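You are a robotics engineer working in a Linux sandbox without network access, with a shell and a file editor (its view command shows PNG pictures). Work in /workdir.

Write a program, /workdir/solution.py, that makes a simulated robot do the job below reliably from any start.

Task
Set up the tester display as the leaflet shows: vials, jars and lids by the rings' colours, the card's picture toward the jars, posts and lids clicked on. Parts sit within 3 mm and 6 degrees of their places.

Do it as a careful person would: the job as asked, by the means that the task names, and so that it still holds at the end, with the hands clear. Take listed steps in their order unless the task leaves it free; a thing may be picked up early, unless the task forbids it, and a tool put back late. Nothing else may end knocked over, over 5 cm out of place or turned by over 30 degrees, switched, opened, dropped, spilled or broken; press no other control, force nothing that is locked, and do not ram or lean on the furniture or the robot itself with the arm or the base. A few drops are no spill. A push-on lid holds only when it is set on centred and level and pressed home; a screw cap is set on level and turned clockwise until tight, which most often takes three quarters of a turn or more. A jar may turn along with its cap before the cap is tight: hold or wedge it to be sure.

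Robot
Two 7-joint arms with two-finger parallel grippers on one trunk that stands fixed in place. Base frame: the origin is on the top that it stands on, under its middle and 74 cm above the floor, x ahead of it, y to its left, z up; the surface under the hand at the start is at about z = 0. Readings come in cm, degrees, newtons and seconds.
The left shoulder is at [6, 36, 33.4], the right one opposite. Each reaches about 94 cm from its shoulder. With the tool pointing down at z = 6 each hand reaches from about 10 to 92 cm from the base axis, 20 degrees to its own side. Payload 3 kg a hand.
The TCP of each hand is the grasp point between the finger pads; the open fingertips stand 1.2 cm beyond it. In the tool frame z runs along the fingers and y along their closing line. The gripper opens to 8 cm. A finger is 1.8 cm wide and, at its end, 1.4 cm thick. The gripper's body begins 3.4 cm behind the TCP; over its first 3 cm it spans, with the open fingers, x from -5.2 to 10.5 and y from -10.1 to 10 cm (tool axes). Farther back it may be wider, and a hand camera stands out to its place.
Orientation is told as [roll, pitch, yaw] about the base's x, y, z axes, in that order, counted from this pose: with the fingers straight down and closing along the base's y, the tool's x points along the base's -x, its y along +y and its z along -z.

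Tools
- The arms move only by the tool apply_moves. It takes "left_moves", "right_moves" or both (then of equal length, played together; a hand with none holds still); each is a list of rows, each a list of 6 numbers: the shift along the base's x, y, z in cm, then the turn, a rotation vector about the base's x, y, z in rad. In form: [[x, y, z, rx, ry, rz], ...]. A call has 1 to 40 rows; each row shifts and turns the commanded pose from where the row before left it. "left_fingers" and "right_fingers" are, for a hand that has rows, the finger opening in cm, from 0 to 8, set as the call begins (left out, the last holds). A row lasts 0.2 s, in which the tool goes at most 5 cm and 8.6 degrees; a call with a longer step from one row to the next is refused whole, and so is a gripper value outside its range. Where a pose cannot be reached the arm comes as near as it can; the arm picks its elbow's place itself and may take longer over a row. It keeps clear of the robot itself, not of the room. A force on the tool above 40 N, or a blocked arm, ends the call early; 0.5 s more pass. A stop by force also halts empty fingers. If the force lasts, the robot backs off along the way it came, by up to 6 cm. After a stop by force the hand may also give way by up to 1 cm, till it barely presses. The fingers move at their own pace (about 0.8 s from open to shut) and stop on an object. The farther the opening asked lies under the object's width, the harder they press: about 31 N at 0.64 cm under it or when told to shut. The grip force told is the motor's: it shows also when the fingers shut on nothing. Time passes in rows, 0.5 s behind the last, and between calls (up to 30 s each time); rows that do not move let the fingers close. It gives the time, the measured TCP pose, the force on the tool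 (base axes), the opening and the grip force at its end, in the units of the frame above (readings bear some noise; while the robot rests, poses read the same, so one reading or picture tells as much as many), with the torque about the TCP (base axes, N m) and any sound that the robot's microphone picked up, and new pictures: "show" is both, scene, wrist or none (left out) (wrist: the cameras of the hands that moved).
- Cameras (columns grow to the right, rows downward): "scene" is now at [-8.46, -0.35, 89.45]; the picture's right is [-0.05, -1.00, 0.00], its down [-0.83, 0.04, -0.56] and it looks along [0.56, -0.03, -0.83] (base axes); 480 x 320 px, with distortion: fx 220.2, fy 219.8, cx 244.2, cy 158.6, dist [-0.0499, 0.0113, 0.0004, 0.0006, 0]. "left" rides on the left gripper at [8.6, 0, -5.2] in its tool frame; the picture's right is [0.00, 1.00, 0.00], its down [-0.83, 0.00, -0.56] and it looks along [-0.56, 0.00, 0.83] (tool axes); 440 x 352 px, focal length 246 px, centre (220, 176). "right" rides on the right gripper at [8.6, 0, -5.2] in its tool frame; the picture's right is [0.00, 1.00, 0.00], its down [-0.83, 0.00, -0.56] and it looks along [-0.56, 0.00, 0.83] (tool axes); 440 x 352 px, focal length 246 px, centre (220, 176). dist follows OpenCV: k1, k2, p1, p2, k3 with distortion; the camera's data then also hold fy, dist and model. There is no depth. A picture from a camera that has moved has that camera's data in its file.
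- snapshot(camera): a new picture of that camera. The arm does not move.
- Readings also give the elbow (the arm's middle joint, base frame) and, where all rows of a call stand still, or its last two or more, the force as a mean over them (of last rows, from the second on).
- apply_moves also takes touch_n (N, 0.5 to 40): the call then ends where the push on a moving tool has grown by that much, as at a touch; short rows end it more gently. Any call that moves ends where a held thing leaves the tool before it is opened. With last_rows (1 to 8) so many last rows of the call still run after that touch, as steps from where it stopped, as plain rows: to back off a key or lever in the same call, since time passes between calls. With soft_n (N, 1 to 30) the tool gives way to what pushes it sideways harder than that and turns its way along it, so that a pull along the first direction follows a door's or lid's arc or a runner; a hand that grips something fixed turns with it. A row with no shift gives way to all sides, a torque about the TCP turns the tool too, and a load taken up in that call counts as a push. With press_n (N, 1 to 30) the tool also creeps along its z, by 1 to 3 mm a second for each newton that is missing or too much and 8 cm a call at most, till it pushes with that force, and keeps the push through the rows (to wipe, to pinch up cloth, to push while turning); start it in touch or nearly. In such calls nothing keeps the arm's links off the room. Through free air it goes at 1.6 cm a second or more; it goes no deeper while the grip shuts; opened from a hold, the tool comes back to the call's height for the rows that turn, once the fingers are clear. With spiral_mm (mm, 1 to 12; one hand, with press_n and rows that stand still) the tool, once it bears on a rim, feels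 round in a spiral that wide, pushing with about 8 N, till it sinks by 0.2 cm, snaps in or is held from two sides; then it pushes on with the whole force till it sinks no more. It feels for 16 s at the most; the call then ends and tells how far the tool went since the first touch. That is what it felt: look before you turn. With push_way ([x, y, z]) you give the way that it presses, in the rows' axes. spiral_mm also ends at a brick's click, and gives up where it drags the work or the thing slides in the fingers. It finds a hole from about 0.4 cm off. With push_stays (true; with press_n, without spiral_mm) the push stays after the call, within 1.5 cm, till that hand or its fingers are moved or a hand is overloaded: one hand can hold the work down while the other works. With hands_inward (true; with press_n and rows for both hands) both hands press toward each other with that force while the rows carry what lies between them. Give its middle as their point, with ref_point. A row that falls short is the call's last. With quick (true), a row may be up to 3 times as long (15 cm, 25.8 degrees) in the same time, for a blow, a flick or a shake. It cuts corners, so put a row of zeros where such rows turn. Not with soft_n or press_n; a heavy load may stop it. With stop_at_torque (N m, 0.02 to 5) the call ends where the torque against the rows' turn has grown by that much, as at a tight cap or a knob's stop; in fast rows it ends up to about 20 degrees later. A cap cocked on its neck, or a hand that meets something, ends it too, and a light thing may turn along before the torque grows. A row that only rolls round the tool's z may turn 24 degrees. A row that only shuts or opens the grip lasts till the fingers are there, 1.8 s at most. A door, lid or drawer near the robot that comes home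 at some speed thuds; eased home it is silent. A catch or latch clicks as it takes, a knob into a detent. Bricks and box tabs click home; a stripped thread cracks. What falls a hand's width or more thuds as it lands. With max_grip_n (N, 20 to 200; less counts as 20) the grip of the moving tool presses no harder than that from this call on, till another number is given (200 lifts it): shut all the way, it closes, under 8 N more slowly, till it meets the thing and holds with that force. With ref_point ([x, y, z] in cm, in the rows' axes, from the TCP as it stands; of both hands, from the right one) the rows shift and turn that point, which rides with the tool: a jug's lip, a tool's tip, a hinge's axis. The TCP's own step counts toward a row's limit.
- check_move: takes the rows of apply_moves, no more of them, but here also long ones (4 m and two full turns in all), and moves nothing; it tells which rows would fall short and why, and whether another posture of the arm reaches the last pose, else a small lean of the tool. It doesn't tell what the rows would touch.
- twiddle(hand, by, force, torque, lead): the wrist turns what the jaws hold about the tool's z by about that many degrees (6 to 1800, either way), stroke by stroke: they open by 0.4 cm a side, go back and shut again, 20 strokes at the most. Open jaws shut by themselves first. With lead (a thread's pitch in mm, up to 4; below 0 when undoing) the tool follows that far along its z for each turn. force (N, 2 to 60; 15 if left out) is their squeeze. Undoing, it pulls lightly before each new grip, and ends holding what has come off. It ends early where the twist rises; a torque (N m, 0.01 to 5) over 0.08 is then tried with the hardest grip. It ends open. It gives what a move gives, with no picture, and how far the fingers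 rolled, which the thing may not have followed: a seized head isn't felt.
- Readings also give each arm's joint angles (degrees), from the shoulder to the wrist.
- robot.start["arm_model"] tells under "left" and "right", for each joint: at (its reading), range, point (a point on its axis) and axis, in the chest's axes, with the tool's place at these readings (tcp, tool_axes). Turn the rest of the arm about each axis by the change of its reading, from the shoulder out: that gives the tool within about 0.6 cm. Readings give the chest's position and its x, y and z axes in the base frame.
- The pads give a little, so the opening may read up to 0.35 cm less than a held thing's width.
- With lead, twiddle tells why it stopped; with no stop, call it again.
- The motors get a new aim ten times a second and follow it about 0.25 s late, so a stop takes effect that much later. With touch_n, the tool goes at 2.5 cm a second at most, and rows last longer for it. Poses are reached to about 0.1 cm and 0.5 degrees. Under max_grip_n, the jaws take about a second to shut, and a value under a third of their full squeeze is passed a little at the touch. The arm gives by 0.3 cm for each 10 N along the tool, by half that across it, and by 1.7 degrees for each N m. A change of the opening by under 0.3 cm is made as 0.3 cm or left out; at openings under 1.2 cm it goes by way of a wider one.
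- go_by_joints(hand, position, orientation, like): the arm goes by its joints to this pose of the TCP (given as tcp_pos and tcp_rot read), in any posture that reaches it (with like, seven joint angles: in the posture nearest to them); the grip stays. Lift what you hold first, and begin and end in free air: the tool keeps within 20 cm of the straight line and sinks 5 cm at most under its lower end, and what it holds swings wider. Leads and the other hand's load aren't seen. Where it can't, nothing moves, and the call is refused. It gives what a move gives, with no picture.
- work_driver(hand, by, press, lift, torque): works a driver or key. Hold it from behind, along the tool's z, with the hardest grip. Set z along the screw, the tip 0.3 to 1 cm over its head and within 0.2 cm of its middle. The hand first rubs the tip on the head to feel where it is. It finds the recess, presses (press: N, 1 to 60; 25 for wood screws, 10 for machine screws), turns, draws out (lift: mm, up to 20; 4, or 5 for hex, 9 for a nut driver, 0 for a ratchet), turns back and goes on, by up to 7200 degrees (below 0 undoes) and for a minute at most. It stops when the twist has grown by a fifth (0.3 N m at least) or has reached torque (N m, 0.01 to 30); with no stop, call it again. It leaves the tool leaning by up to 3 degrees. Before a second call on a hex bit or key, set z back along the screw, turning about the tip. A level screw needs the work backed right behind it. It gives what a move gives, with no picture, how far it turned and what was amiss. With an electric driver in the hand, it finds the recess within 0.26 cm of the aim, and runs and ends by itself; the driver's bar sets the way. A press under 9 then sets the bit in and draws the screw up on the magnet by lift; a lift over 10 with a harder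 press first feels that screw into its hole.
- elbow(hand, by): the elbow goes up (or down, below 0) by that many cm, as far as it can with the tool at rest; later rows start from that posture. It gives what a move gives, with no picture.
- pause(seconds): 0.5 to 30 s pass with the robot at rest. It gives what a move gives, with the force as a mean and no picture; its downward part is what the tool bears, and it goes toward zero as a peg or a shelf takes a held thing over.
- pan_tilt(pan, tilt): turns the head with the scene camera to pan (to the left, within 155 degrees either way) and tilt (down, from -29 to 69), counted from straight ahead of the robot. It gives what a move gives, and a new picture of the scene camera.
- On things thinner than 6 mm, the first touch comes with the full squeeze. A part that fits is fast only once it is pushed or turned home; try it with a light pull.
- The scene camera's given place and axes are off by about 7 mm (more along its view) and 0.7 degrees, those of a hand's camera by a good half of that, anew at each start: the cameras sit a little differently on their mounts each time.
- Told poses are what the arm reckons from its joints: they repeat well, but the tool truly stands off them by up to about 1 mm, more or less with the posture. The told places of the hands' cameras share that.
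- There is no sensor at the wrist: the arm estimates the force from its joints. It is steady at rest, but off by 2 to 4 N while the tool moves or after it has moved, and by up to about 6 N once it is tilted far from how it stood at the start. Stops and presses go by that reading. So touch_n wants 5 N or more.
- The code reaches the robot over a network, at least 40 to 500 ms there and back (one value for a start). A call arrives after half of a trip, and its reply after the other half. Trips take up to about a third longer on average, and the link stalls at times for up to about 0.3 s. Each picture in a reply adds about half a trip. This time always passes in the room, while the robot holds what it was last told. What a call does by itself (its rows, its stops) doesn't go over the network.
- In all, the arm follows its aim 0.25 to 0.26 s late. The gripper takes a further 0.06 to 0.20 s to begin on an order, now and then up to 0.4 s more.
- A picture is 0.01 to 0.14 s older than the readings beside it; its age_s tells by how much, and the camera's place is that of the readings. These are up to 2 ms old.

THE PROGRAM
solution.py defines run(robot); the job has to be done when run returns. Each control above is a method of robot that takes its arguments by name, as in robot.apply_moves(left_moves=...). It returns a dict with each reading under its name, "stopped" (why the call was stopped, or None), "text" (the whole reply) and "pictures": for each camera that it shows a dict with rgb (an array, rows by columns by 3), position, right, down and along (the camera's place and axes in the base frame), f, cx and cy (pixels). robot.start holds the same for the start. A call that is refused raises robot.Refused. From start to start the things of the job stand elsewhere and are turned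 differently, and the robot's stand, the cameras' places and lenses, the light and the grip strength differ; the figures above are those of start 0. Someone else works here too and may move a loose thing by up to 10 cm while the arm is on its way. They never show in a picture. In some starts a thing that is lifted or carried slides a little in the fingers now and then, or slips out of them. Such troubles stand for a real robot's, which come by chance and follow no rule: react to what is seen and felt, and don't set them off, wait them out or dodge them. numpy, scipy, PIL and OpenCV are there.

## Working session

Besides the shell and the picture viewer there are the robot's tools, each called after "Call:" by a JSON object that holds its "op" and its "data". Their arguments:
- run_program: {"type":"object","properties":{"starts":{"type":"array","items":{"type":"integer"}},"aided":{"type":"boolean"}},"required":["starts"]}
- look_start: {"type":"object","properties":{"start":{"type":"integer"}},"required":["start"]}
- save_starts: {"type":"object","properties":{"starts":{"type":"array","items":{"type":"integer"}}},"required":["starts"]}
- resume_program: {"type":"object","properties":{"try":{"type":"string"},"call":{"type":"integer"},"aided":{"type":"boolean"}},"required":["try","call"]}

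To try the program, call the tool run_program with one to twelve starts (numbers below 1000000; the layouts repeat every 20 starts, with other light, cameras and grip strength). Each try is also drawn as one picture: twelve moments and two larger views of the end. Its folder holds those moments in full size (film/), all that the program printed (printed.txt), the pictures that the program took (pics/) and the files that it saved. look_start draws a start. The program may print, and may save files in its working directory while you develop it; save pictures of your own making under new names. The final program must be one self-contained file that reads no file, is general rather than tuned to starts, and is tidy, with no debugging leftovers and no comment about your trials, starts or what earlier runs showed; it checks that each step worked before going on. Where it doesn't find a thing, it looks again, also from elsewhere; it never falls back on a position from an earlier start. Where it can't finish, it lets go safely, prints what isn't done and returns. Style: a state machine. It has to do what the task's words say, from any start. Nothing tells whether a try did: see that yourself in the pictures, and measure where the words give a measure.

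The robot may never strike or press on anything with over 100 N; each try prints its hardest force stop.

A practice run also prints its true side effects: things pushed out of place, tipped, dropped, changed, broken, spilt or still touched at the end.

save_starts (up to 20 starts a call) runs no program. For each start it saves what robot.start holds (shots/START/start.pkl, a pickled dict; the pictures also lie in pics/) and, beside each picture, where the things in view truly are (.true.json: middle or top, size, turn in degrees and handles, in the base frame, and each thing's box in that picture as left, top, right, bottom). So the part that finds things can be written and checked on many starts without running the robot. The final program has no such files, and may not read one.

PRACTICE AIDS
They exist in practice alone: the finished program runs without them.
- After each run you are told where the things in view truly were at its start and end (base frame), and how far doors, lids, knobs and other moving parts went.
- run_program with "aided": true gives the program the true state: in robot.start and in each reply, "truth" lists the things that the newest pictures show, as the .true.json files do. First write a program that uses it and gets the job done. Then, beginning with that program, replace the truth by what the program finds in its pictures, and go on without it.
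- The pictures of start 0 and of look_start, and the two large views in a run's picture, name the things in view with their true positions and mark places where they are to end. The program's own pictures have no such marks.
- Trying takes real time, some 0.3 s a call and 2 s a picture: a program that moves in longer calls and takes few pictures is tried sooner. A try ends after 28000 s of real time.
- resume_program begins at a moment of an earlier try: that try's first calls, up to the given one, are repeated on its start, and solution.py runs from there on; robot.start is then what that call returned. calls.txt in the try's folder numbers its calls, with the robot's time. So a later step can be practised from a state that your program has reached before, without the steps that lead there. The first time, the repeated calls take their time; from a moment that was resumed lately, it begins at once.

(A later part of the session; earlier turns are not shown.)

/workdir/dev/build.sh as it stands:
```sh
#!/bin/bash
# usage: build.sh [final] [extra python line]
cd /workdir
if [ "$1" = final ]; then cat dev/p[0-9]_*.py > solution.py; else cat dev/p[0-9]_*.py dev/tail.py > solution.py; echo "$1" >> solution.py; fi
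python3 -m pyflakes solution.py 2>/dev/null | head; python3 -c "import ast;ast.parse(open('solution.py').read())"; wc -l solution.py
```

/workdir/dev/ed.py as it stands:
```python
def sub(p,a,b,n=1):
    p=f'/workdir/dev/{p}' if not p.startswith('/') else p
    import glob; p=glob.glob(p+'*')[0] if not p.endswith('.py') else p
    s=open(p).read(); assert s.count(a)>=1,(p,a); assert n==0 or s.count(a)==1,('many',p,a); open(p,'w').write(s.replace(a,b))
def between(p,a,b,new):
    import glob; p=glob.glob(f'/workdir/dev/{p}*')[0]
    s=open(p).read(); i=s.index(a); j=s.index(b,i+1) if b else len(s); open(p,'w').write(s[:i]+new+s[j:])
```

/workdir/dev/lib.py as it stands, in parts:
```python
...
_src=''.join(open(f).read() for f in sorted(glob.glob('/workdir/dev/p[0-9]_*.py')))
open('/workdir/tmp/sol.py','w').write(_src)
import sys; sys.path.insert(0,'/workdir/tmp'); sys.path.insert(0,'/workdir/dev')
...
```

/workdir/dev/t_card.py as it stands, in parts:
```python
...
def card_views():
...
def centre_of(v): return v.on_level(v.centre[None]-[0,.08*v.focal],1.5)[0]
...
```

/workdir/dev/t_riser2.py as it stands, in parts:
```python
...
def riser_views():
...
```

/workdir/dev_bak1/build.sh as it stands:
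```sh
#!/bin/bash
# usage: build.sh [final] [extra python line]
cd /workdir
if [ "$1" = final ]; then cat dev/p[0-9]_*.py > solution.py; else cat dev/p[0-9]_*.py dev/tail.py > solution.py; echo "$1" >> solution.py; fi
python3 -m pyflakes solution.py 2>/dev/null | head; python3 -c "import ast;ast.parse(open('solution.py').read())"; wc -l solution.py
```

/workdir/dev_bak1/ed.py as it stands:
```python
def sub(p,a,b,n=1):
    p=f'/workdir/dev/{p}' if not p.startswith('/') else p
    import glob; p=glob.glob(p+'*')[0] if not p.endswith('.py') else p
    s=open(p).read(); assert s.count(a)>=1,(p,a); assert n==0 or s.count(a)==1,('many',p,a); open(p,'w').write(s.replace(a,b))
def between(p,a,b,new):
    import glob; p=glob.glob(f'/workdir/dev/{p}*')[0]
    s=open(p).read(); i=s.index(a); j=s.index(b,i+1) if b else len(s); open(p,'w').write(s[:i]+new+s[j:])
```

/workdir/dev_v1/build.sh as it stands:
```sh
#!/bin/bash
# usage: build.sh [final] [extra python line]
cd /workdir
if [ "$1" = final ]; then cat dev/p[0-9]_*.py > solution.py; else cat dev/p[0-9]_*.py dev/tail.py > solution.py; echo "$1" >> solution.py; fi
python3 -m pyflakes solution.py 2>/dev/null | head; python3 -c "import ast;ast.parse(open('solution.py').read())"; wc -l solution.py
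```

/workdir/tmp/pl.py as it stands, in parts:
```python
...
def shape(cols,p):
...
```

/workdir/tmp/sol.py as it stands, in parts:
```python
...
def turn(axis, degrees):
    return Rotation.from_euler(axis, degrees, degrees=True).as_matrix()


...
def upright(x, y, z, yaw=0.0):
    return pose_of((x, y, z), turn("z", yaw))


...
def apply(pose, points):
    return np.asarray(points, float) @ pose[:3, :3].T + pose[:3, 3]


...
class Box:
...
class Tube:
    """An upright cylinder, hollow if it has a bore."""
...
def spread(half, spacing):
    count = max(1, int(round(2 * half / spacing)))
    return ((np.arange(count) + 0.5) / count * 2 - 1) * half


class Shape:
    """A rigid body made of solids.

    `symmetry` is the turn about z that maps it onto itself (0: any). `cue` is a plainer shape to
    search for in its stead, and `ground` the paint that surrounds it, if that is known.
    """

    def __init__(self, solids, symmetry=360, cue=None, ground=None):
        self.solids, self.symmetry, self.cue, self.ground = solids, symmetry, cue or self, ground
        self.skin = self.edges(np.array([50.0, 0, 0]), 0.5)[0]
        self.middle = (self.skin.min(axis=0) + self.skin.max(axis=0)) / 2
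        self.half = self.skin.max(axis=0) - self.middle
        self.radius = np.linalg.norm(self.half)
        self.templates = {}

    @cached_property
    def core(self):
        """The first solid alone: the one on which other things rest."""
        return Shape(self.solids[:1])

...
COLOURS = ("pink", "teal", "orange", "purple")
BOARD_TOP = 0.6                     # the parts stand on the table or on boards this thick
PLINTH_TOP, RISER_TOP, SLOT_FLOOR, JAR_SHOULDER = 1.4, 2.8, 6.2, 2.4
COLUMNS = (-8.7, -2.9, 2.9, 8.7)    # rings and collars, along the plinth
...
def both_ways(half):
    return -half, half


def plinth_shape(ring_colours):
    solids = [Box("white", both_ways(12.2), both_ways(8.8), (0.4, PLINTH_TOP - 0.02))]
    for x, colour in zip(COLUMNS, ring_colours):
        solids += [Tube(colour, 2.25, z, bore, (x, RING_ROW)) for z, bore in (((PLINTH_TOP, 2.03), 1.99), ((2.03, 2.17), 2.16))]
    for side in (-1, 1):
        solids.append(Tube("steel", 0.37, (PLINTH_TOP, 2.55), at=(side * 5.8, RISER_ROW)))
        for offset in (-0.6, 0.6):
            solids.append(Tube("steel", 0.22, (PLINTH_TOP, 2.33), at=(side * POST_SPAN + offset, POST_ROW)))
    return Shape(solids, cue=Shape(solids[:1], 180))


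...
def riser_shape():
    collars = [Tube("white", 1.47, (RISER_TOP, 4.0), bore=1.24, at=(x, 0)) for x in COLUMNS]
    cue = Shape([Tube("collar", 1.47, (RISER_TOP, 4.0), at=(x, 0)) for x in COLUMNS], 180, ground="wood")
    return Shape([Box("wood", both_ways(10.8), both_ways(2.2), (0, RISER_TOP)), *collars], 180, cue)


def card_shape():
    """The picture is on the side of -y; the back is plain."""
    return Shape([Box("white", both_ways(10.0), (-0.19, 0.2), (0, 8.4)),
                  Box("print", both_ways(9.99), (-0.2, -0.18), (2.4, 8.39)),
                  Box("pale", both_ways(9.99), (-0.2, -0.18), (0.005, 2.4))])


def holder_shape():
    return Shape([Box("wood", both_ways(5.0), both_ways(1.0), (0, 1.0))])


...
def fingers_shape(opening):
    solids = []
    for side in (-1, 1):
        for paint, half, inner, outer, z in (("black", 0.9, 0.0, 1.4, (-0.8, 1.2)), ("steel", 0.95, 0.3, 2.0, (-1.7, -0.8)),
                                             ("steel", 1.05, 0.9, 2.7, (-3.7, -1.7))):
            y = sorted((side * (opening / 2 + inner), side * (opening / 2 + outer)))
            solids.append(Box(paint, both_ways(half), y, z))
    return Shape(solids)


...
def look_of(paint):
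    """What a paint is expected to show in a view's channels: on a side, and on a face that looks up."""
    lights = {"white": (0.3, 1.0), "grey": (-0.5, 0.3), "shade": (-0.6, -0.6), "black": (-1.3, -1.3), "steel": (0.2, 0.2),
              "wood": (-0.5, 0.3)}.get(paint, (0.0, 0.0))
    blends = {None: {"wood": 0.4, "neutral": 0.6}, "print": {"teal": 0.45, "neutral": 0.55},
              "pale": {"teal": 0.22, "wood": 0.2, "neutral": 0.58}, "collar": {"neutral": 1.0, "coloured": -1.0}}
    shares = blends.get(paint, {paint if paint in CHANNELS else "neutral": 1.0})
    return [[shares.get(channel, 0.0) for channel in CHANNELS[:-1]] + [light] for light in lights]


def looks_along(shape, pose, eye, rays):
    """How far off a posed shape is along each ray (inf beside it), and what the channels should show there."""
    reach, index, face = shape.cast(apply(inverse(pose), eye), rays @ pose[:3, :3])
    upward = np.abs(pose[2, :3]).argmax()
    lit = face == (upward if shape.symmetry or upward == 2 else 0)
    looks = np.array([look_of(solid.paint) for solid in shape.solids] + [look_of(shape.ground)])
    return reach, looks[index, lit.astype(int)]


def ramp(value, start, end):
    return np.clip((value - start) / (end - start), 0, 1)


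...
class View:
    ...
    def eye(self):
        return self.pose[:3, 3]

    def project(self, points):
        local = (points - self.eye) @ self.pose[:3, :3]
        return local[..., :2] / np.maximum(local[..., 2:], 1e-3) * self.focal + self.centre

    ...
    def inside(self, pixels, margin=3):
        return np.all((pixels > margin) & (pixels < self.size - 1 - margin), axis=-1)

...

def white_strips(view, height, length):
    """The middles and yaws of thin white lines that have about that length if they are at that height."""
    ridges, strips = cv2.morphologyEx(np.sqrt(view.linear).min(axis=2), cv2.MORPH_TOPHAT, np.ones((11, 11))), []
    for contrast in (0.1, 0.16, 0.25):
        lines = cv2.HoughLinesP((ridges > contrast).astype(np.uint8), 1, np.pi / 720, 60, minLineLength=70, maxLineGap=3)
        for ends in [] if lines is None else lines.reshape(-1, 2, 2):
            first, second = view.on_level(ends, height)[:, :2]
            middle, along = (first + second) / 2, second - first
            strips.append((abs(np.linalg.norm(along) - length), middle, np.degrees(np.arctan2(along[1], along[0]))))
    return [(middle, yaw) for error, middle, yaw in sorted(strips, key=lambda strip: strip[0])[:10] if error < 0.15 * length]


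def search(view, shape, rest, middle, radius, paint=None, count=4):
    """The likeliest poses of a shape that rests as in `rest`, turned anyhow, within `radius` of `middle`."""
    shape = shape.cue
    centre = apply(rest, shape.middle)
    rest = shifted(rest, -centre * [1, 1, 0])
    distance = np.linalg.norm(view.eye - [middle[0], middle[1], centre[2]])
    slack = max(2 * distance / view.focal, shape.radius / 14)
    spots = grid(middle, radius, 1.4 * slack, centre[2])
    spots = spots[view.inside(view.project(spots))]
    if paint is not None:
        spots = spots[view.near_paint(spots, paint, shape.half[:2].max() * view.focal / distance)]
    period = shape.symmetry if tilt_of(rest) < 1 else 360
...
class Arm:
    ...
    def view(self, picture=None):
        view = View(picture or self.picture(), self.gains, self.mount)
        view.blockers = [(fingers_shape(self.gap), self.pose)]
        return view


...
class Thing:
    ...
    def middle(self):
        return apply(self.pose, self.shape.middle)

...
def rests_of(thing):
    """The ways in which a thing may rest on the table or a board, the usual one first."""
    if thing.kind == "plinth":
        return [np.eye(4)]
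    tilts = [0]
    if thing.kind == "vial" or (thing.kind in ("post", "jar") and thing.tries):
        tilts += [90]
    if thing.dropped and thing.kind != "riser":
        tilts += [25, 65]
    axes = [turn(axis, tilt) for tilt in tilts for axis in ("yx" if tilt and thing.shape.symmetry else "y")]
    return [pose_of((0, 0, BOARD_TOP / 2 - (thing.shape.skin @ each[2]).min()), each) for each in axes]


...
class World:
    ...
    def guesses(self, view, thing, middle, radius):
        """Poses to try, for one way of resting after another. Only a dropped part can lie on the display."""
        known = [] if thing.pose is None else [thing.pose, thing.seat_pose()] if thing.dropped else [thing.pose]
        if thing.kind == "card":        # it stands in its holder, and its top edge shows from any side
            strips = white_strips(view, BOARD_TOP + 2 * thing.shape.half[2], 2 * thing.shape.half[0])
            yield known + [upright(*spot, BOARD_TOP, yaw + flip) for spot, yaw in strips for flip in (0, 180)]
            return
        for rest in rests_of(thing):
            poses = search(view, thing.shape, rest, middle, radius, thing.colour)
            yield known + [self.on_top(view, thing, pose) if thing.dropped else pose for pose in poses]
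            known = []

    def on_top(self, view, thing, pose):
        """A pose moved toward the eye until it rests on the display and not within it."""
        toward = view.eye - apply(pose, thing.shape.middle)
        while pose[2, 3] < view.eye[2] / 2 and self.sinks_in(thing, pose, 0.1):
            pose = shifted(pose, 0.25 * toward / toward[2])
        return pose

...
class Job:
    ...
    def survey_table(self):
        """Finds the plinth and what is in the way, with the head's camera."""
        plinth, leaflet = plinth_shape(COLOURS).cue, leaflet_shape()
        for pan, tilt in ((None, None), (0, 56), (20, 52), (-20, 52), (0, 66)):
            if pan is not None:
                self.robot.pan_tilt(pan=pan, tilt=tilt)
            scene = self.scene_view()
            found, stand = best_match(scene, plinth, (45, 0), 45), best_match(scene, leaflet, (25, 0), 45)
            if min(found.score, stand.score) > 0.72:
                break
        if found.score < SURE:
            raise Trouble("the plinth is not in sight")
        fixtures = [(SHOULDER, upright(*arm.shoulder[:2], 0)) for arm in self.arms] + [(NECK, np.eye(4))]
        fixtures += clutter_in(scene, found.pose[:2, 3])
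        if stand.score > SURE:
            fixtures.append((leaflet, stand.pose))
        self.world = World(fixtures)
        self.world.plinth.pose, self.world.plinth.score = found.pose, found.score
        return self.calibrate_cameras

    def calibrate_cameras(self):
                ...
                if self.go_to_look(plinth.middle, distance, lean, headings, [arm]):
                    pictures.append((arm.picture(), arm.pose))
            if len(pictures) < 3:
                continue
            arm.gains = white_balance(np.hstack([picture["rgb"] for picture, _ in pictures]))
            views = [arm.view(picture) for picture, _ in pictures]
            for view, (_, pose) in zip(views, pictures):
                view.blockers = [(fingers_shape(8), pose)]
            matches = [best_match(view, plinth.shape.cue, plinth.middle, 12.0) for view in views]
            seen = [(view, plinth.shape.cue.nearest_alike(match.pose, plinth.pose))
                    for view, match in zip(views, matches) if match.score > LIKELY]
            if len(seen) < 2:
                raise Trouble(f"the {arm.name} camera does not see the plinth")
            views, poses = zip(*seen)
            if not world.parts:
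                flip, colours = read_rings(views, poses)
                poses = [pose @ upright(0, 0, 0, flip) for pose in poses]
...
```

View /workdir/tmp/a.png

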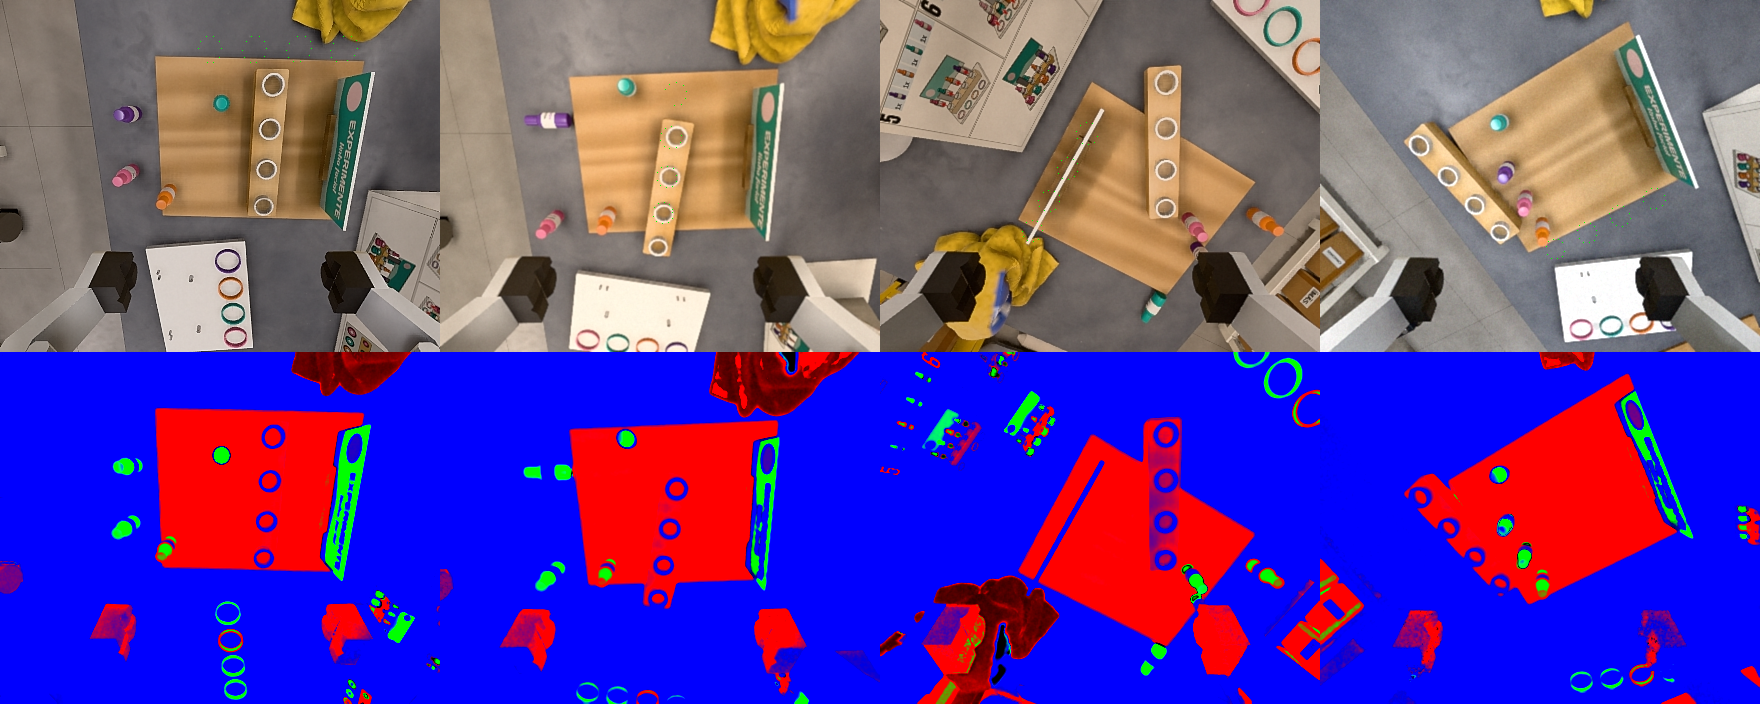

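```bash
cd /workdir/dev; sed -i "s#open('/workdir/tmp/sol.py','w').write(_src)#if not os.path.exists('/workdir/tmp/sol.py') or open('/workdir/tmp/sol.py').read()!=_src:\n    open(f'/workdir/tmp/sol{os.getpid()}','w').write(_src); os.replace(f'/workdir/tmp/sol{os.getpid()}','/workdir/tmp/sol.py')#" lib.py; python3 - <<'EOF'
from ed import *
between('p3','''def white_strips''','''def search(view''','''def search_rims(view, rims, height, middle, radius, count=5):
    """The likeliest (x, y, yaw) of a pattern of thin white lines at a height, given as points (x, y, weight)."""
    cell, margin = 0.25, 14.0
    ridges = cv2.morphologyEx(np.sqrt(view.linear).min(axis=2), cv2.MORPH_TOPHAT, np.ones((11, 11)))
    line = np.arange(-radius - margin, radius + margin, cell)
    x, y = np.meshgrid(line + middle[0], line + middle[1])
    pixels = view.project(np.stack([x, y, 0 * x + height], axis=-1)).astype(np.float32)
    level = cv2.remap(ramp(ridges, 0.04, 0.25), pixels, None, cv2.INTER_LINEAR)
    level = cv2.dilate(level, np.ones((3, 3))) - 1.5 * cv2.blur(level, (9, 9))
    found, bins = [], np.arange(-margin - cell / 2, margin + cell, cell)
    for yaw in range(0, 180, 2):
        across, along = (rims[:, :2] @ turn("z", yaw)[:2, :2].T).T
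        kernel = np.histogram2d(along, across, bins, weights=rims[:, 2])[0]
        agrees = cv2.filter2D(level, -1, kernel, borderType=cv2.BORDER_CONSTANT)
        best = agrees.argmax()
        found.append((agrees.flat[best], x.flat[best], y.flat[best], yaw))
    places = []
    for _, *place in sorted(found, reverse=True):
        if len(places) < count and all(np.hypot(*np.subtract(place, other)[:2]) > 2 for other in places):
            places.append(place)
    return places


''')
sub('p3',''', "collar": {"neutral": 1.0, "coloured": -1.0}}''','}')
sub('p3','look_of(shape.ground)','look_of(None)')
between('p1','''    `symmetry` is the turn''','''        self.skin =''','''    `symmetry` is the turn about z that maps it onto itself (0: any).
    """

    def __init__(self, solids, symmetry=360):
        self.solids, self.symmetry = solids, symmetry
''')
sub('p1','''        """The first solid alone: the one on which other things rest."""
        return Shape(self.solids[:1])''','''        """The first solid alone: the one on which other things rest."""
        return Shape(self.solids[:1], min(self.symmetry, 180))''')
sub('p2','return Shape(solids, cue=Shape(solids[:1], 180))','return Shape(solids)')
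between('p2','''    cue = Shape([Tube("collar"''','''def card_shape''','''    return Shape([Box("wood", both_ways(10.8), both_ways(2.2), (0, RISER_TOP)), *collars], 180)


''')
sub('p2','''def holder_shape''','''RIMS = {    # thin white lines on top of a part, as (x, y, weight); a negative weight marks where a line must have ended
    "riser": np.array([(x + 1.35 * np.cos(angle), 1.35 * np.sin(angle), 1) for x in COLUMNS for angle in np.arange(0, 6.2, 0.2)]),
    "card": np.array([(x, 0, 1 if abs(x) < 10 else -1) for x in spread(13.0, 0.2)])}


def holder_shape''')
sub('p3','''    shape = shape.cue
''','')
sub('p7','plinth.shape.cue','plinth.shape.core',0)
sub('p7','plinth_shape(COLOURS).cue','plinth_shape(COLOURS).core')
between('p5','''        if thing.kind == "card":        # it stands''','''    def on_top''','''        if thing.kind in RIMS:
            places = search_rims(view, RIMS[thing.kind], BOARD_TOP + 2 * thing.shape.half[2], middle, radius)
            yield known + [upright(x, y, BOARD_TOP, yaw + flip) for x, y, yaw in places for flip in range(0, thing.shape.symmetry, 180)]
        elif thing is self.plinth:
            yield [pose @ upright(0, 0, 0, flip) for pose in search(view, thing.shape.core, np.eye(4), middle, radius) for flip in (0, 180)]
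        else:
            for rest in rests_of(thing):
                poses = search(view, thing.shape, rest, middle, radius, thing.colour)
                yield known + [self.on_top(view, thing, pose) if thing.dropped else pose for pose in poses]
                known = []

''')
sub('p5','''    if thing.kind == "plinth":
        return [np.eye(4)]
''','')
sub('p5','if thing.dropped and thing.kind != "riser":','if thing.dropped:')
EOF
grep -n "cue\|ground" p[0-9]_*.py; python3 t_card.py | awk '{ if ($0 !~ /\| s(0.9|1.0)/) print }' & sleep 3; python3 t_riser2.py; wait; python3 sim_plan.py 18 15
```

```text
p5_world.py:245:    """Points on the table or a board around which the view shows nothing but even ground."""
5 23 size_up 0.71 d0.2
9 24 size_up 0.74 d0.3
9 28 find_parts 0.76 d0.3
9 30 find_parts 0.77 d0.4
9 37 find_parts 0.76 d0.4
9 39 find_parts 0.74 d0.4
6 76
1 25 size_up off11 side-0.36 true s0.29 | s0.60 q0.60 v0.95 d5.2 0.6s
1 30 size_up off2 side0.37 true s0.71 | s0.82 q0.82 v1.00 d0.4 0.5s
1 32 size_up off2 side0.37 true s0.76 | s0.82 q0.82 v1.00 d0.4 0.5s
3 22 size_up off15 side-0.51 true s0.88 | s0.88 q1.00 v0.76 d0.1 0.6s
10 14 find_parts off8 side0.17 true s0.98 | s0.47 q0.50 v1.00 d9.7 0.5s
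4 23 size_up off14 side-0.26 true s0.57 | s0.58 q0.99 v0.40 d0.0 0.5s
4 25 size_up off14 side-0.26 true s0.61 | s0.61 q0.99 v0.44 d0.0 0.6s
9 13 find_parts off10 side0.02 true s0.76 | s0.76 q0.76 v1.00 d0.1 0.5s
22 13 find_parts off9 side-0.15 true s0.97 | s0.40 q0.80 v0.31 d26.4 0.5s
22 29 size_up off11 side-0.14 true s1.00 | s0.57 q0.57 v0.96 d6.6 0.5s
24 24 size_up off12 side-0.22 true s0.76 | s0.76 q1.00 v0.61 d0.1 0.5s
12 26 size_up off13 side-0.25 true s0.70 | s0.41 q0.44 v0.82 d29.6 0.5s
13 14 find_parts off4 side-0.11 true s0.98 | s0.72 q0.72 v1.00 d6.2 0.5s
13 25 size_up off12 side-0.18 true s0.72 | s0.45 q0.45 v0.94 d7.7 0.6s
19 25 size_up off12 side-0.19 true s0.74 | s0.49 q0.49 v0.91 d6.2 0.5s
20 27 size_up off13 side-0.25 true s0.71 | s0.72 q1.00 v0.56 d0.0 0.5s
24 24 size_up off14 side-0.25 true s0.68 | s0.68 q1.00 v0.51 d0.0 0.5s
neg
[0.76 0.69 0.68 0.66 0.65 0.64 0.63 0.61 0.61 0.61 0.6  0.59 0.58 0.58 0.56 0.56 0.56 0.56 0.55 0.55 0.55 0.54 0.53 0.52 0.52 0.51 0.51 0.51 0.5  0.5  0.5  0.49 0.49 0.49 0.47 0.45 0.45 0.45 0.43
 0.43 0.41 0.   0.   0.   0.   0.   0.   0.   0.   0.   0.   0.   0.   0.   0.   0.   0.   0.   0.   0.   0.   0.   0.   0.   0.   0.   0.   0.   0.   0.   0.   0.   0.   0.   0.   0.  ]
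18 st0.98 pR1.6/30 pL3.0/48 rR0.9 cR0.9 vR0.9 vR1.0 vR1.2 vR1.3 jR2.3 jR2.3 jR2.4 jR2.5 lR1.9 lR2.1 lR2.8 23s
15 st0.93 pL0.7 pL1.1 rR2.2 cL0.8 vR1.1 vR1.1 vL1.4 vR1.6 jL2.2 jL2.2 jL2.3 jL2.5 lL2.0 lL2.5 lR2.6 23s
```

```bash
cd /workdir/dev; cat > d10.py <<'EOF'
from t_riser2 import *
import inspect
pos,neg=card_views(); RV=riser_views()
src=inspect.getsource(sol.search_rims).replace("for _, *place in","for sc, *place in").replace("places.append(place)","places.append(place); S.append(sc/rims[:,2].clip(0).sum())")
for fac,bl,lo,hi in ((1.5,9,.04,.25),(1.0,9,.04,.25),(0.7,9,.04,.25),(1.0,15,.04,.25),(0.7,13,.06,.35)):
    S=[]; g=dict(vars(sol),S=S); exec(src.replace('1.5 * cv2.blur(level, (9, 9))',f'{fac} * cv2.blur(level, ({bl}, {bl}))').replace('0.04, 0.25',f'{lo}, {hi}'),g); f=g['search_rims']
    for name,V,h in (('card',pos,9),('riser',RV[::2],4.6)):
        ranks,T=[],[]
        for s,n,v,c,r in V:
            if name=='card':
                if not v.inside(v.project(apply(c,[[-10,0,8.4],[10,0,8.4]]))).all(): continue
                c=c[:3,3]
            S.clear(); P=f(v,RIMS[name],h,centre_of(v),27,8); k=[i for i,p in enumerate(P) if np.hypot(p[0]-c[0],p[1]-c[1])<1.1]
            ranks.append(k[0] if k else 9); T+= [S[k[0]]] if k else []
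        print(fac,bl,lo,hi,name,np.bincount(ranks),np.sort(T)[:4])
    N=[]
    for s,n,v,c,r in neg[::2]: S.clear(); f(v,RIMS['card'],9,centre_of(v),27); N.append(S[0])
    print('    neg',np.sort(N)[::-1][[0,1,2,5,10,20]])
EOF
python3 d10.py
```

```text
1.5 9 0.04 0.25 card [78  2  2  1  0  1  0  0  0  3] [0.3  0.32 0.34 0.39]
1.5 9 0.04 0.25 riser [38] [0.49 0.49 0.5  0.51]
    neg [0.54 0.49 0.49 0.45 0.44 0.39]
1.0 9 0.04 0.25 card [84  1  1  0  0  0  0  0  0  1] [0.49 0.52 0.53 0.54]
1.0 9 0.04 0.25 riser [38] [0.66 0.66 0.66 0.67]
    neg [0.62 0.59 0.58 0.57 0.55 0.52]
0.7 9 0.04 0.25 card [86  0  0  0  0  0  0  0  0  1] [0.61 0.65 0.65 0.66]
0.7 9 0.04 0.25 riser [38] [0.76 0.76 0.76 0.77]
    neg [0.68 0.68 0.67 0.66 0.65 0.62]
1.0 15 0.04 0.25 card [86  1] [0.62 0.62 0.63 0.64]
1.0 15 0.04 0.25 riser [38] [0.74 0.75 0.75 0.76]
    neg [0.73 0.69 0.68 0.66 0.63 0.6 ]
0.7 13 0.06 0.35 card [86  1] [0.59 0.66 0.69 0.69]
0.7 13 0.06 0.35 riser [38] [0.74 0.76 0.76 0.78]
    neg [0.76 0.75 0.72 0.71 0.68 0.61]
```

```bash
cd /workdir/dev; python3 - <<'EOF'
from ed import *
sub('p3','0.04, 0.25','0.06, 0.35')
sub('p3','1.5 * cv2.blur(level, (9, 9))','0.7 * cv2.blur(level, (13, 13))')
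sub('p3','radius, count=5):','radius, count=3):')
EOF
./build.sh "_STOP = lambda job, name: job.setbacks > 10"
```

```text
1999 solution.py
```

Call:
{"op": "run_program", "data": {"starts": [38,15,19,36,21,23]}}

```text
start 38: the program ran to its end; ended at 410 s after 203 calls; force stops 0; side effects: none; picture: runs/020_start38/film.png
truly, at the start (base frame, cm): display plinth middle [47.1, 5.9, 1.3], turned -48.0 degrees; display riser middle [58.6, -18.2, 2.6], turned 111.0 degrees; header card middle [55.7, -32.7, 4.8], turned 135.0 degrees; pink serum vial middle [70.0, -14.6, 3.8], turned 102.0 degrees; pink cream jar middle [34.8, 23.2, 2.2], turned 122.0 degrees; teal serum vial middle [83.1, -19.6, 3.2], turned 59.0 degrees; teal cream jar middle [33.8, 34.6, 1.6], turned -66.0 degrees; orange serum vial middle [64.8, -10.3, 3.8], turned 155.0 degrees; orange cream jar middle [29.3, 15.9, 2.2], turned 135.0 degrees; purple serum vial middle [81.0, -14.7, 3.2], turned 34.0 degrees; purple cream jar middle [22.4, 20.7, 2.2], turned 40.0 degrees; card post middle [11.0, 18.7, 4.6], turned 135.0 degrees; card post middle [18.7, 26.5, 4.6], turned 135.0 degrees; pink jar lid middle [14.4, 11.1, 1.3], turned 135.0 degrees; teal jar lid middle [19.4, 6.0, 1.3], turned 135.0 degrees; orange jar lid middle [19.3, 16.1, 1.3], turned 135.0 degrees
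truly, at the end (base frame, cm): display plinth middle [47.1, 5.9, 1.3], turned -48.0 degrees; display riser middle [48.1, 6.9, 3.4], turned 132.0 degrees; header card middle [49.9, 13.0, 8.8], turned -46.0 degrees; pink serum vial middle [70.0, -14.6, 3.8], turned 102.0 degrees; pink cream jar middle [34.8, 23.2, 2.2], turned 122.0 degrees; teal serum vial middle [83.1, -19.6, 3.2], turned 59.0 degrees; teal cream jar middle [33.8, 34.6, 1.6], turned -66.0 degrees; orange serum vial middle [64.8, -10.3, 3.8], turned 155.0 degrees; orange cream jar middle [29.3, 15.9, 2.2], turned 135.0 degrees; purple serum vial middle [81.0, -14.7, 3.2], turned 34.0 degrees; purple cream jar middle [22.4, 20.7, 2.2], turned 40.0 degrees; card post middle [57.0, 5.6, 5.4], turned 133.0 degrees; card post middle [18.7, 26.5, 4.6], turned 135.0 degrees; pink jar lid middle [14.4, 11.1, 1.3], turned 135.0 degrees; teal jar lid middle [19.4, 6.0, 1.3], turned 135.0 degrees; orange jar lid middle [19.3, 16.1, 1.3], turned 135.0 degrees
post: set
approach (post): it is not where it was
size_up (post): no hand gets a look at it
size_up (post): no hand gets a look at it
size_up (post): no hand gets a look at it
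size_up (post): no hand gets a look at it
size_up (post): no hand gets a look at it
size_up (post): no hand gets a look at it
size_up (post): no hand gets a look at it
riser: set
verify (card): it does not sit in its place
size_up (card): it is not where it was
size_up (card): it is not where it was
stopped early
calls 202 pics 45 sim 410s real 457s

start 15: the program ran to its end; ended at 690 s after 423 calls; force stops 0; side effects: none; picture: runs/020_start15/film.png
truly, at the start (base frame, cm): display plinth middle [53.3, 8.8, 1.3], turned 157.0 degrees; display riser middle [65.4, -24.8, 2.4], turned 98.0 degrees; header card middle [36.8, -20.6, 4.8], turned 89.0 degrees; pink serum vial middle [58.6, -18.3, 3.8], turned 89.0 degrees; pink cream jar middle [67.8, 38.7, 1.6], turned 130.0 degrees; teal serum vial middle [55.4, -30.4, 3.8], turned 141.0 degrees; teal cream jar middle [59.0, 37.7, 2.2], turned 90.0 degrees; orange serum vial middle [58.8, -12.7, 3.8], turned 89.0 degrees; orange cream jar middle [56.3, 29.3, 2.2], turned -2.0 degrees; purple serum vial middle [58.5, -23.9, 3.8], turned 89.0 degrees; purple cream jar middle [52.0, 37.7, 2.2], turned 90.0 degrees; card post middle [41.0, 45.5, 4.6], turned 90.0 degrees; card post middle [52.0, 45.5, 4.6], turned 90.0 degrees; pink jar lid middle [38.0, 37.7, 1.3], turned 90.0 degrees; teal jar lid middle [38.0, 30.5, 1.3], turned 90.0 degrees; orange jar lid middle [45.0, 37.7, 1.3], turned 90.0 degrees
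truly, at the end (base frame, cm): display plinth middle [53.3, 8.8, 1.3], turned 157.0 degrees; display riser middle [52.8, 7.5, 3.4], turned 157.0 degrees; header card middle [50.6, 2.2, 11.8], turned 157.0 degrees; pink serum vial middle [60.9, 4.2, 7.4], turned 178.0 degrees; pink cream jar middle [63.4, 10.4, 3.0], turned 84.0 degrees; teal serum vial middle [55.5, 6.5, 7.4], turned -174.0 degrees; teal cream jar middle [58.0, 12.7, 3.0], turned 91.0 degrees; orange serum vial middle [50.2, 8.6, 7.4], turned 179.0 degrees; orange cream jar middle [52.7, 14.9, 3.0], turned -16.0 degrees; purple serum vial middle [44.9, 10.9, 7.4], turned 88.0 degrees; purple cream jar middle [47.4, 17.2, 3.0], turned 46.0 degrees; card post middle [57.0, -0.5, 5.4], turned 157.0 degrees; card post middle [44.1, 5.0, 5.4], turned 157.0 degrees; pink jar lid middle [63.4, 10.4, 4.5], turned -151.0 degrees; teal jar lid middle [58.0, 12.7, 4.5], turned 78.0 degrees; orange jar lid middle [52.7, 14.9, 4.5], turned 77.0 degrees
post: set
post: set
riser: set
card: set
pink vial: set
purple vial: set
orange vial: set
teal vial: set
purple jar: set
teal jar: set
pink jar: set
orange jar: set
orange lid: set
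purple lid: set
teal lid: set
pink lid: set
The display is set up.
calls 423 pics 96 sim 690s real 829s

start 19: the program ran to its end; ended at 743 s after 430 calls; force stops 0; side effects: none; picture: runs/020_start19/film.png
truly, at the start (base frame, cm): display plinth middle [53.3, -7.2, 1.3], turned 154.0 degrees; display riser middle [47.1, -33.7, 2.6], turned 104.0 degrees; header card middle [36.2, -37.5, 4.8], turned 90.0 degrees; pink serum vial middle [61.1, -34.6, 3.8], turned -166.0 degrees; pink cream jar middle [68.8, 17.3, 1.6], turned 66.0 degrees; teal serum vial middle [66.8, -50.2, 1.1], turned -95.0 degrees; teal cream jar middle [61.1, 22.9, 2.2], turned -18.0 degrees; orange serum vial middle [62.4, -30.1, 3.8], turned -5.0 degrees; orange cream jar middle [52.0, 15.5, 2.2], turned 90.0 degrees; purple serum vial middle [60.1, -42.0, 3.8], turned 133.0 degrees; purple cream jar middle [52.0, 22.7, 2.2], turned 90.0 degrees; card post middle [41.0, 30.5, 4.6], turned 90.0 degrees; card post middle [52.0, 30.5, 4.6], turned 90.0 degrees; pink jar lid middle [38.0, 22.7, 1.3], turned 90.0 degrees; teal jar lid middle [38.0, 15.5, 1.3], turned 90.0 degrees; orange jar lid middle [45.0, 22.7, 1.3], turned 90.0 degrees
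truly, at the end (base frame, cm): display plinth middle [53.2, -7.2, 1.3], turned 155.0 degrees; display riser middle [52.7, -8.5, 3.4], turned -25.0 degrees; header card middle [50.2, -13.6, 11.8], turned 155.0 degrees; pink serum vial middle [60.6, -12.2, 7.4], turned -76.0 degrees; pink cream jar middle [63.4, -5.9, 3.0], turned 52.0 degrees; teal serum vial middle [55.3, -9.7, 7.4], turned -158.0 degrees; teal cream jar middle [58.1, -3.5, 3.0], turned -48.0 degrees; orange serum vial middle [50.1, -7.4, 7.4], turned 42.0 degrees; orange cream jar middle [52.8, -1.0, 3.0], turned 73.0 degrees; purple serum vial middle [44.8, -4.9, 7.4], turned -152.0 degrees; purple cream jar middle [47.7, 1.4, 3.0], turned 75.0 degrees; card post middle [43.9, -10.7, 5.4], turned 155.0 degrees; card post middle [56.6, -16.6, 5.4], turned 155.0 degrees; pink jar lid middle [63.4, -5.9, 4.5], turned 61.0 degrees; teal jar lid middle [58.1, -3.5, 4.5], turned 105.0 degrees; orange jar lid middle [52.8, -1.0, 4.5], turned 74.0 degrees
post: set
post: set
riser: set
card: set
teal vial: set
pink vial: set
purple vial: set
orange vial: set
purple jar: set
orange jar: set
teal jar: set
pink jar: set
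purple lid: set
teal lid: set
pink lid: set
orange lid: set
The display is set up.
calls 430 pics 97 sim 743s real 902s

start 36: the program ran to its end; ended at 778 s after 435 calls; force stops 0; side effects: none; picture: runs/020_start36/film.png
truly, at the start (base frame, cm): display plinth middle [51.3, -2.7, 1.3], turned 171.0 degrees; display riser middle [66.5, -33.7, 2.3], turned 97.0 degrees; header card middle [36.2, -32.5, 4.8], turned 90.0 degrees; pink serum vial middle [56.3, -31.5, 3.8], turned 82.0 degrees; pink cream jar middle [67.5, 23.9, 1.6], turned 57.0 degrees; teal serum vial middle [48.5, -36.9, 3.8], turned 176.0 degrees; teal cream jar middle [59.0, 25.9, 2.2], turned 91.0 degrees; orange serum vial middle [55.0, -27.1, 3.8], turned 113.0 degrees; orange cream jar middle [52.1, 18.6, 2.2], turned 91.0 degrees; purple serum vial middle [58.0, -35.3, 3.8], turned 90.0 degrees; purple cream jar middle [52.0, 25.8, 2.2], turned 91.0 degrees; card post middle [40.9, 33.4, 4.6], turned 91.0 degrees; card post middle [51.9, 33.6, 4.6], turned 91.0 degrees; pink jar lid middle [38.0, 25.6, 1.3], turned 91.0 degrees; teal jar lid middle [38.1, 18.4, 1.3], turned 91.0 degrees; orange jar lid middle [45.0, 25.7, 1.3], turned 91.0 degrees
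truly, at the end (base frame, cm): display plinth middle [51.3, -2.7, 1.3], turned 171.0 degrees; display riser middle [51.1, -4.0, 3.4], turned 171.0 degrees; header card middle [50.2, -9.7, 11.8], turned 171.0 degrees; pink serum vial middle [59.8, -5.4, 7.4], turned 143.0 degrees; pink cream jar middle [60.7, 1.4, 3.0], turned 30.0 degrees; teal serum vial middle [54.0, -4.5, 7.4], turned -154.0 degrees; teal cream jar middle [55.0, 2.2, 3.0], turned 76.0 degrees; orange serum vial middle [48.3, -3.5, 7.4], turned 112.0 degrees; orange cream jar middle [49.2, 3.2, 3.0], turned 91.0 degrees; purple serum vial middle [42.6, -2.6, 7.4], turned 150.0 degrees; purple cream jar middle [43.5, 4.2, 3.0], turned 74.0 degrees; card post middle [43.2, -8.6, 5.4], turned 171.0 degrees; card post middle [57.1, -10.8, 5.4], turned 171.0 degrees; pink jar lid middle [60.7, 1.4, 4.5], turned 61.0 degrees; teal jar lid middle [55.0, 2.2, 4.5], turned 136.0 degrees; orange jar lid middle [49.2, 3.2, 4.5], turned 91.0 degrees
post: set
post: set
riser: set
card: set
orange vial: set
pink vial: set
purple vial: set
teal vial: set
purple jar: set
teal jar: set
orange jar: set
pink jar: set
purple lid: set
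orange lid: set
pink lid: set
teal lid: set
The display is set up.
calls 435 pics 99 sim 778s real 953s

start 21: the program ran to its end; ended at 861 s after 435 calls; force stops 0; side effects: none; picture: runs/020_start21/film.png
truly, at the start (base frame, cm): display plinth middle [53.6, -4.3, 1.3], turned 157.0 degrees; display riser middle [47.6, -29.9, 2.6], turned 122.0 degrees; header card middle [36.2, -32.5, 4.8], turned 90.0 degrees; pink serum vial middle [58.0, -29.7, 3.8], turned 90.0 degrees; pink cream jar middle [59.0, 20.5, 2.2], turned 90.0 degrees; teal serum vial middle [66.0, -40.9, 3.2], turned -92.0 degrees; teal cream jar middle [67.0, 18.6, 1.6], turned 165.0 degrees; orange serum vial middle [66.5, -23.7, 3.2], turned 60.0 degrees; orange cream jar middle [52.0, 20.5, 2.2], turned 90.0 degrees; purple serum vial middle [67.0, -35.9, 3.2], turned 108.0 degrees; purple cream jar middle [52.0, 27.7, 2.2], turned 90.0 degrees; card post middle [41.0, 35.5, 4.6], turned 90.0 degrees; card post middle [52.0, 35.5, 4.6], turned 90.0 degrees; pink jar lid middle [38.0, 27.7, 1.3], turned 90.0 degrees; teal jar lid middle [38.0, 20.5, 1.3], turned 90.0 degrees; orange jar lid middle [44.0, 25.9, 1.3], turned -104.0 degrees
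truly, at the end (base frame, cm): display plinth middle [53.7, -4.3, 1.3], turned 157.0 degrees; display riser middle [53.2, -5.6, 3.4], turned 157.0 degrees; header card middle [51.0, -10.9, 11.8], turned 157.0 degrees; pink serum vial middle [61.3, -9.0, 7.4], turned 104.0 degrees; pink cream jar middle [63.8, -2.7, 3.0], turned 76.0 degrees; teal serum vial middle [55.9, -6.8, 7.4], turned -32.0 degrees; teal cream jar middle [58.6, -0.5, 3.0], turned 149.0 degrees; orange serum vial middle [50.6, -4.4, 7.4], turned 105.0 degrees; orange cream jar middle [53.3, 1.8, 3.0], turned 75.0 degrees; purple serum vial middle [45.3, -2.1, 7.4], turned -117.0 degrees; purple cream jar middle [47.9, 4.2, 3.0], turned 61.0 degrees; card post middle [44.5, -8.1, 5.4], turned 157.0 degrees; card post middle [57.4, -13.6, 5.4], turned 157.0 degrees; pink jar lid middle [63.8, -2.7, 4.5], turned 90.0 degrees; teal jar lid middle [58.6, -0.5, 4.5], turned 133.0 degrees; orange jar lid middle [53.3, 1.8, 4.5], turned -90.0 degrees
post: set
post: set
riser: set
card: set
pink vial: set
purple vial: set
orange vial: set
teal vial: set
purple jar: set
orange jar: set
pink jar: set
teal jar: set
purple lid: set
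teal lid: set
pink lid: set
orange lid: set
The display is set up.
calls 435 pics 99 sim 861s real 1012s

start 23: the program ran to its end; ended at 771 s after 430 calls; force stops 0; side effects: none; picture: runs/020_start23/film.png
truly, at the start (base frame, cm): display plinth middle [54.0, -6.2, 1.3], turned 177.0 degrees; display riser middle [49.1, -42.2, 2.6], turned 21.0 degrees; header card middle [35.8, -35.0, 4.8], turned 89.0 degrees; pink serum vial middle [65.7, -32.9, 3.2], turned 168.0 degrees; pink cream jar middle [58.8, 13.0, 2.2], turned 125.0 degrees; teal serum vial middle [67.4, -48.5, 3.2], turned 119.0 degrees; teal cream jar middle [67.2, 25.3, 1.6], turned -176.0 degrees; orange serum vial middle [54.2, -29.6, 3.8], turned 10.0 degrees; orange cream jar middle [51.4, 13.3, 2.2], turned -147.0 degrees; purple serum vial middle [66.1, -42.4, 3.2], turned -77.0 degrees; purple cream jar middle [52.0, 22.7, 2.2], turned 90.0 degrees; card post middle [41.0, 30.5, 4.6], turned 90.0 degrees; card post middle [52.0, 30.5, 4.6], turned 90.0 degrees; pink jar lid middle [38.0, 22.7, 1.3], turned 90.0 degrees; teal jar lid middle [38.0, 15.5, 1.3], turned 90.0 degrees; orange jar lid middle [45.0, 22.7, 1.3], turned 90.0 degrees
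truly, at the end (base frame, cm): display plinth middle [54.0, -6.2, 1.3], turned 177.0 degrees; display riser middle [54.0, -7.6, 3.4], turned -3.0 degrees; header card middle [53.5, -13.3, 11.8], turned 177.0 degrees; pink serum vial middle [62.7, -8.0, 7.4], turned -147.0 degrees; pink cream jar middle [63.0, -1.2, 3.0], turned 110.0 degrees; teal serum vial middle [56.9, -7.7, 7.4], turned 164.0 degrees; teal cream jar middle [57.3, -0.9, 3.0], turned 110.0 degrees; orange serum vial middle [51.1, -7.4, 7.4], turned -20.0 degrees; orange cream jar middle [51.5, -0.6, 3.0], turned -163.0 degrees; purple serum vial middle [45.3, -7.1, 7.4], turned -62.0 degrees; purple cream jar middle [45.7, -0.3, 3.0], turned 60.0 degrees; card post middle [46.6, -12.9, 5.4], turned 177.0 degrees; card post middle [60.6, -13.7, 5.4], turned 177.0 degrees; pink jar lid middle [63.0, -1.2, 4.5], turned 60.0 degrees; teal jar lid middle [57.3, -0.9, 4.5], turned 150.0 degrees; orange jar lid middle [51.5, -0.6, 4.5], turned 153.0 degrees
post: set
post: set
riser: set
card: set
orange vial: set
purple vial: set
pink vial: set
teal vial: set
purple jar: set
orange jar: set
pink jar: set
teal jar: set
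purple lid: set
teal lid: set
orange lid: set
pink lid: set
The display is set up.
calls 430 pics 98 sim 771s real 946s
```

```bash
cd /workdir/dev; f=/workdir/runs/020_start38/log.txt; grep -n "post" $f | grep -v "q0.00" | cut -c1-170 | head -48
```

```text
88:[ 47   101s r 107]   find 12 post q0.83 v1.00 (10.69,18.35,0.44) y135.3 t2.8
89:[ 47   101s r 107]   find 12 post q0.84 v0.99 (11.02,18.53,0.41) y135.5 t0.6
99:[ 47   101s r 109]   find 12 post q0.83 v1.00 (19.18,26.89,0.28) y135.7 t4.1
100:[ 47   101s r 110]   find 12 post q0.84 v0.99 (11.02,18.53,0.41) y135.5 t0.6
124:[ 55   121s r 131]   plan post (10.69,18.35,0.44) y135.3 t2.8 ('right', (6.0, 1.8, 0, 0, 43, 0.35, 1.2), 135, 133, np.float64(2.96)) 0.6s
125:[ 55   121s r 131]   plan post (11.02,18.53,0.41) y135.5 t0.6 ('right', (6.0, 1.8, 0, 0, 48, 0.35, 1.0), 135, 133, np.float64(2.69)) 0.6s
126:[ 55   121s r 131] == approach post 
127:[ 55   121s r 132]   plan post (11.02,18.53,0.41) y135.5 t0.6 ('right', (6.0, 1.8, 0, 0, 48, 0.35, 1.0), 135, 133, np.float64(2.69)) 0.6s
135:[ 60   133s r 141]   plan post (11.02,18.53,0.41) y135.5 t0.6 ('right', (6.0, 1.8, 0, 0, 48, 0.35, 1.0), 135, 133, np.float64(2.69)) 0.2s
138:[ 62   136s r 144]   match 16 post q0.87 v0.94 (10.96,18.80,0.48) y135.2 t1.1 d [-0.06  0.27  0.07]
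139:[ 62   136s r 144] == grasp post 
144:[ 66   144s r 152] == carry post 
148:[ 69   153s r 169] == align post 
150:[ 70   153s r 171]   held post q0.85 v0.97 meas [-0.15 -0.06 -0.03  0.16 -0.8  -0.14] sd [0.1  0.07 0.1  0.67 0.76 0.66] used [-0.07 -0.02 -0.07  0.01 -0.15 -0.01]
154:[ 72   156s r 176]   held post q0.82 v0.99 meas [-0.04 -0.05  0.01  0.07 -0.67 -0.11] sd [0.1  0.07 0.1  0.67 0.75 0.65] used [-0.01 -0.01 -0.01 -0.   -0.12 -0.01]
156:[ 72   156s r 176] == insert post 
163:[ 77   167s r 195] == press post h0.12 off [-0.03  0.09]
167:[ 80   173s r 206] == release post h-0.03 off [0.01 0.12]
170:[ 82   176s r 209] == verify post h-0.04 off [0.01 0.11]
173:[ 83   176s r 210]   match 19 post q0.86 v0.73 (57.15,5.59,1.34) y133.1 t0.1 d [-0.03  0.12 -0.03]
174:[ 83   176s r 210] == choose_part post 
175:[ 83   176s r 211]   plan post (10.99,18.50,0.63) y139.9 t0.9 ('left', (6.0, 1.8, 0, 0, 48, 0.35, 1.0), 140, -47, np.float64(2.68)) 0.6s
176:[ 83   176s r 211] == approach post 
177:[ 83   176s r 212]   plan post (10.99,18.50,0.63) y139.9 t0.9 ('left', (6.0, 1.8, 0, 0, 48, 0.35, 1.0), 140, -47, np.float64(2.68)) 0.5s
183:[ 88   190s r 224]   match 20 post q0.06 v0.65 (11.02,18.47,0.59) y147.3 t0.3 d [ 0.03 -0.04 -0.04]
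185:[ 88   190s r 225] !! TROUBLE approach post it is not where it was
186:[ 88   190s r 225] == recover post 
189:[ 90   195s r 228] == choose_part post 
190:[ 90   195s r 228] == find_parts post 
196:[ 95   206s r 241]   find 22 post q0.88 v1.00 (19.14,26.90,0.39) y134.6 t4.1
213:[103   222s r 256] == choose_part post 
214:[103   222s r 257]   plan post (19.14,26.90,0.39) y134.6 t4.1 None 0.5s
215:[103   222s r 257] == size_up post 
216:[103   222s r 257] !! TROUBLE size_up post no hand gets a look at it
217:[103   222s r 257] == recover post 
220:[105   226s r 259] == choose_part post 
221:[105   226s r 260]   plan post (19.14,26.90,0.39) y134.6 t4.1 None 0.5s
222:[105   226s r 260] == size_up post 
223:[105   226s r 260] !! TROUBLE size_up post no hand gets a look at it
224:[105   226s r 260] == recover post 
226:[106   227s r 261] == choose_part post 
227:[106   227s r 262]   plan post (19.14,26.90,0.39) y134.6 t4.1 None 0.5s
228:[106   227s r 262] == size_up post 
229:[106   227s r 262] !! TROUBLE size_up post no hand gets a look at it
230:[106   227s r 262] == recover post 
232:[107   229s r 263] == choose_part post 
233:[107   229s r 264]   plan post (19.14,26.90,0.39) y134.6 t4.1 None 0.5s
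234:[107   229s r 264] == size_up post 
```

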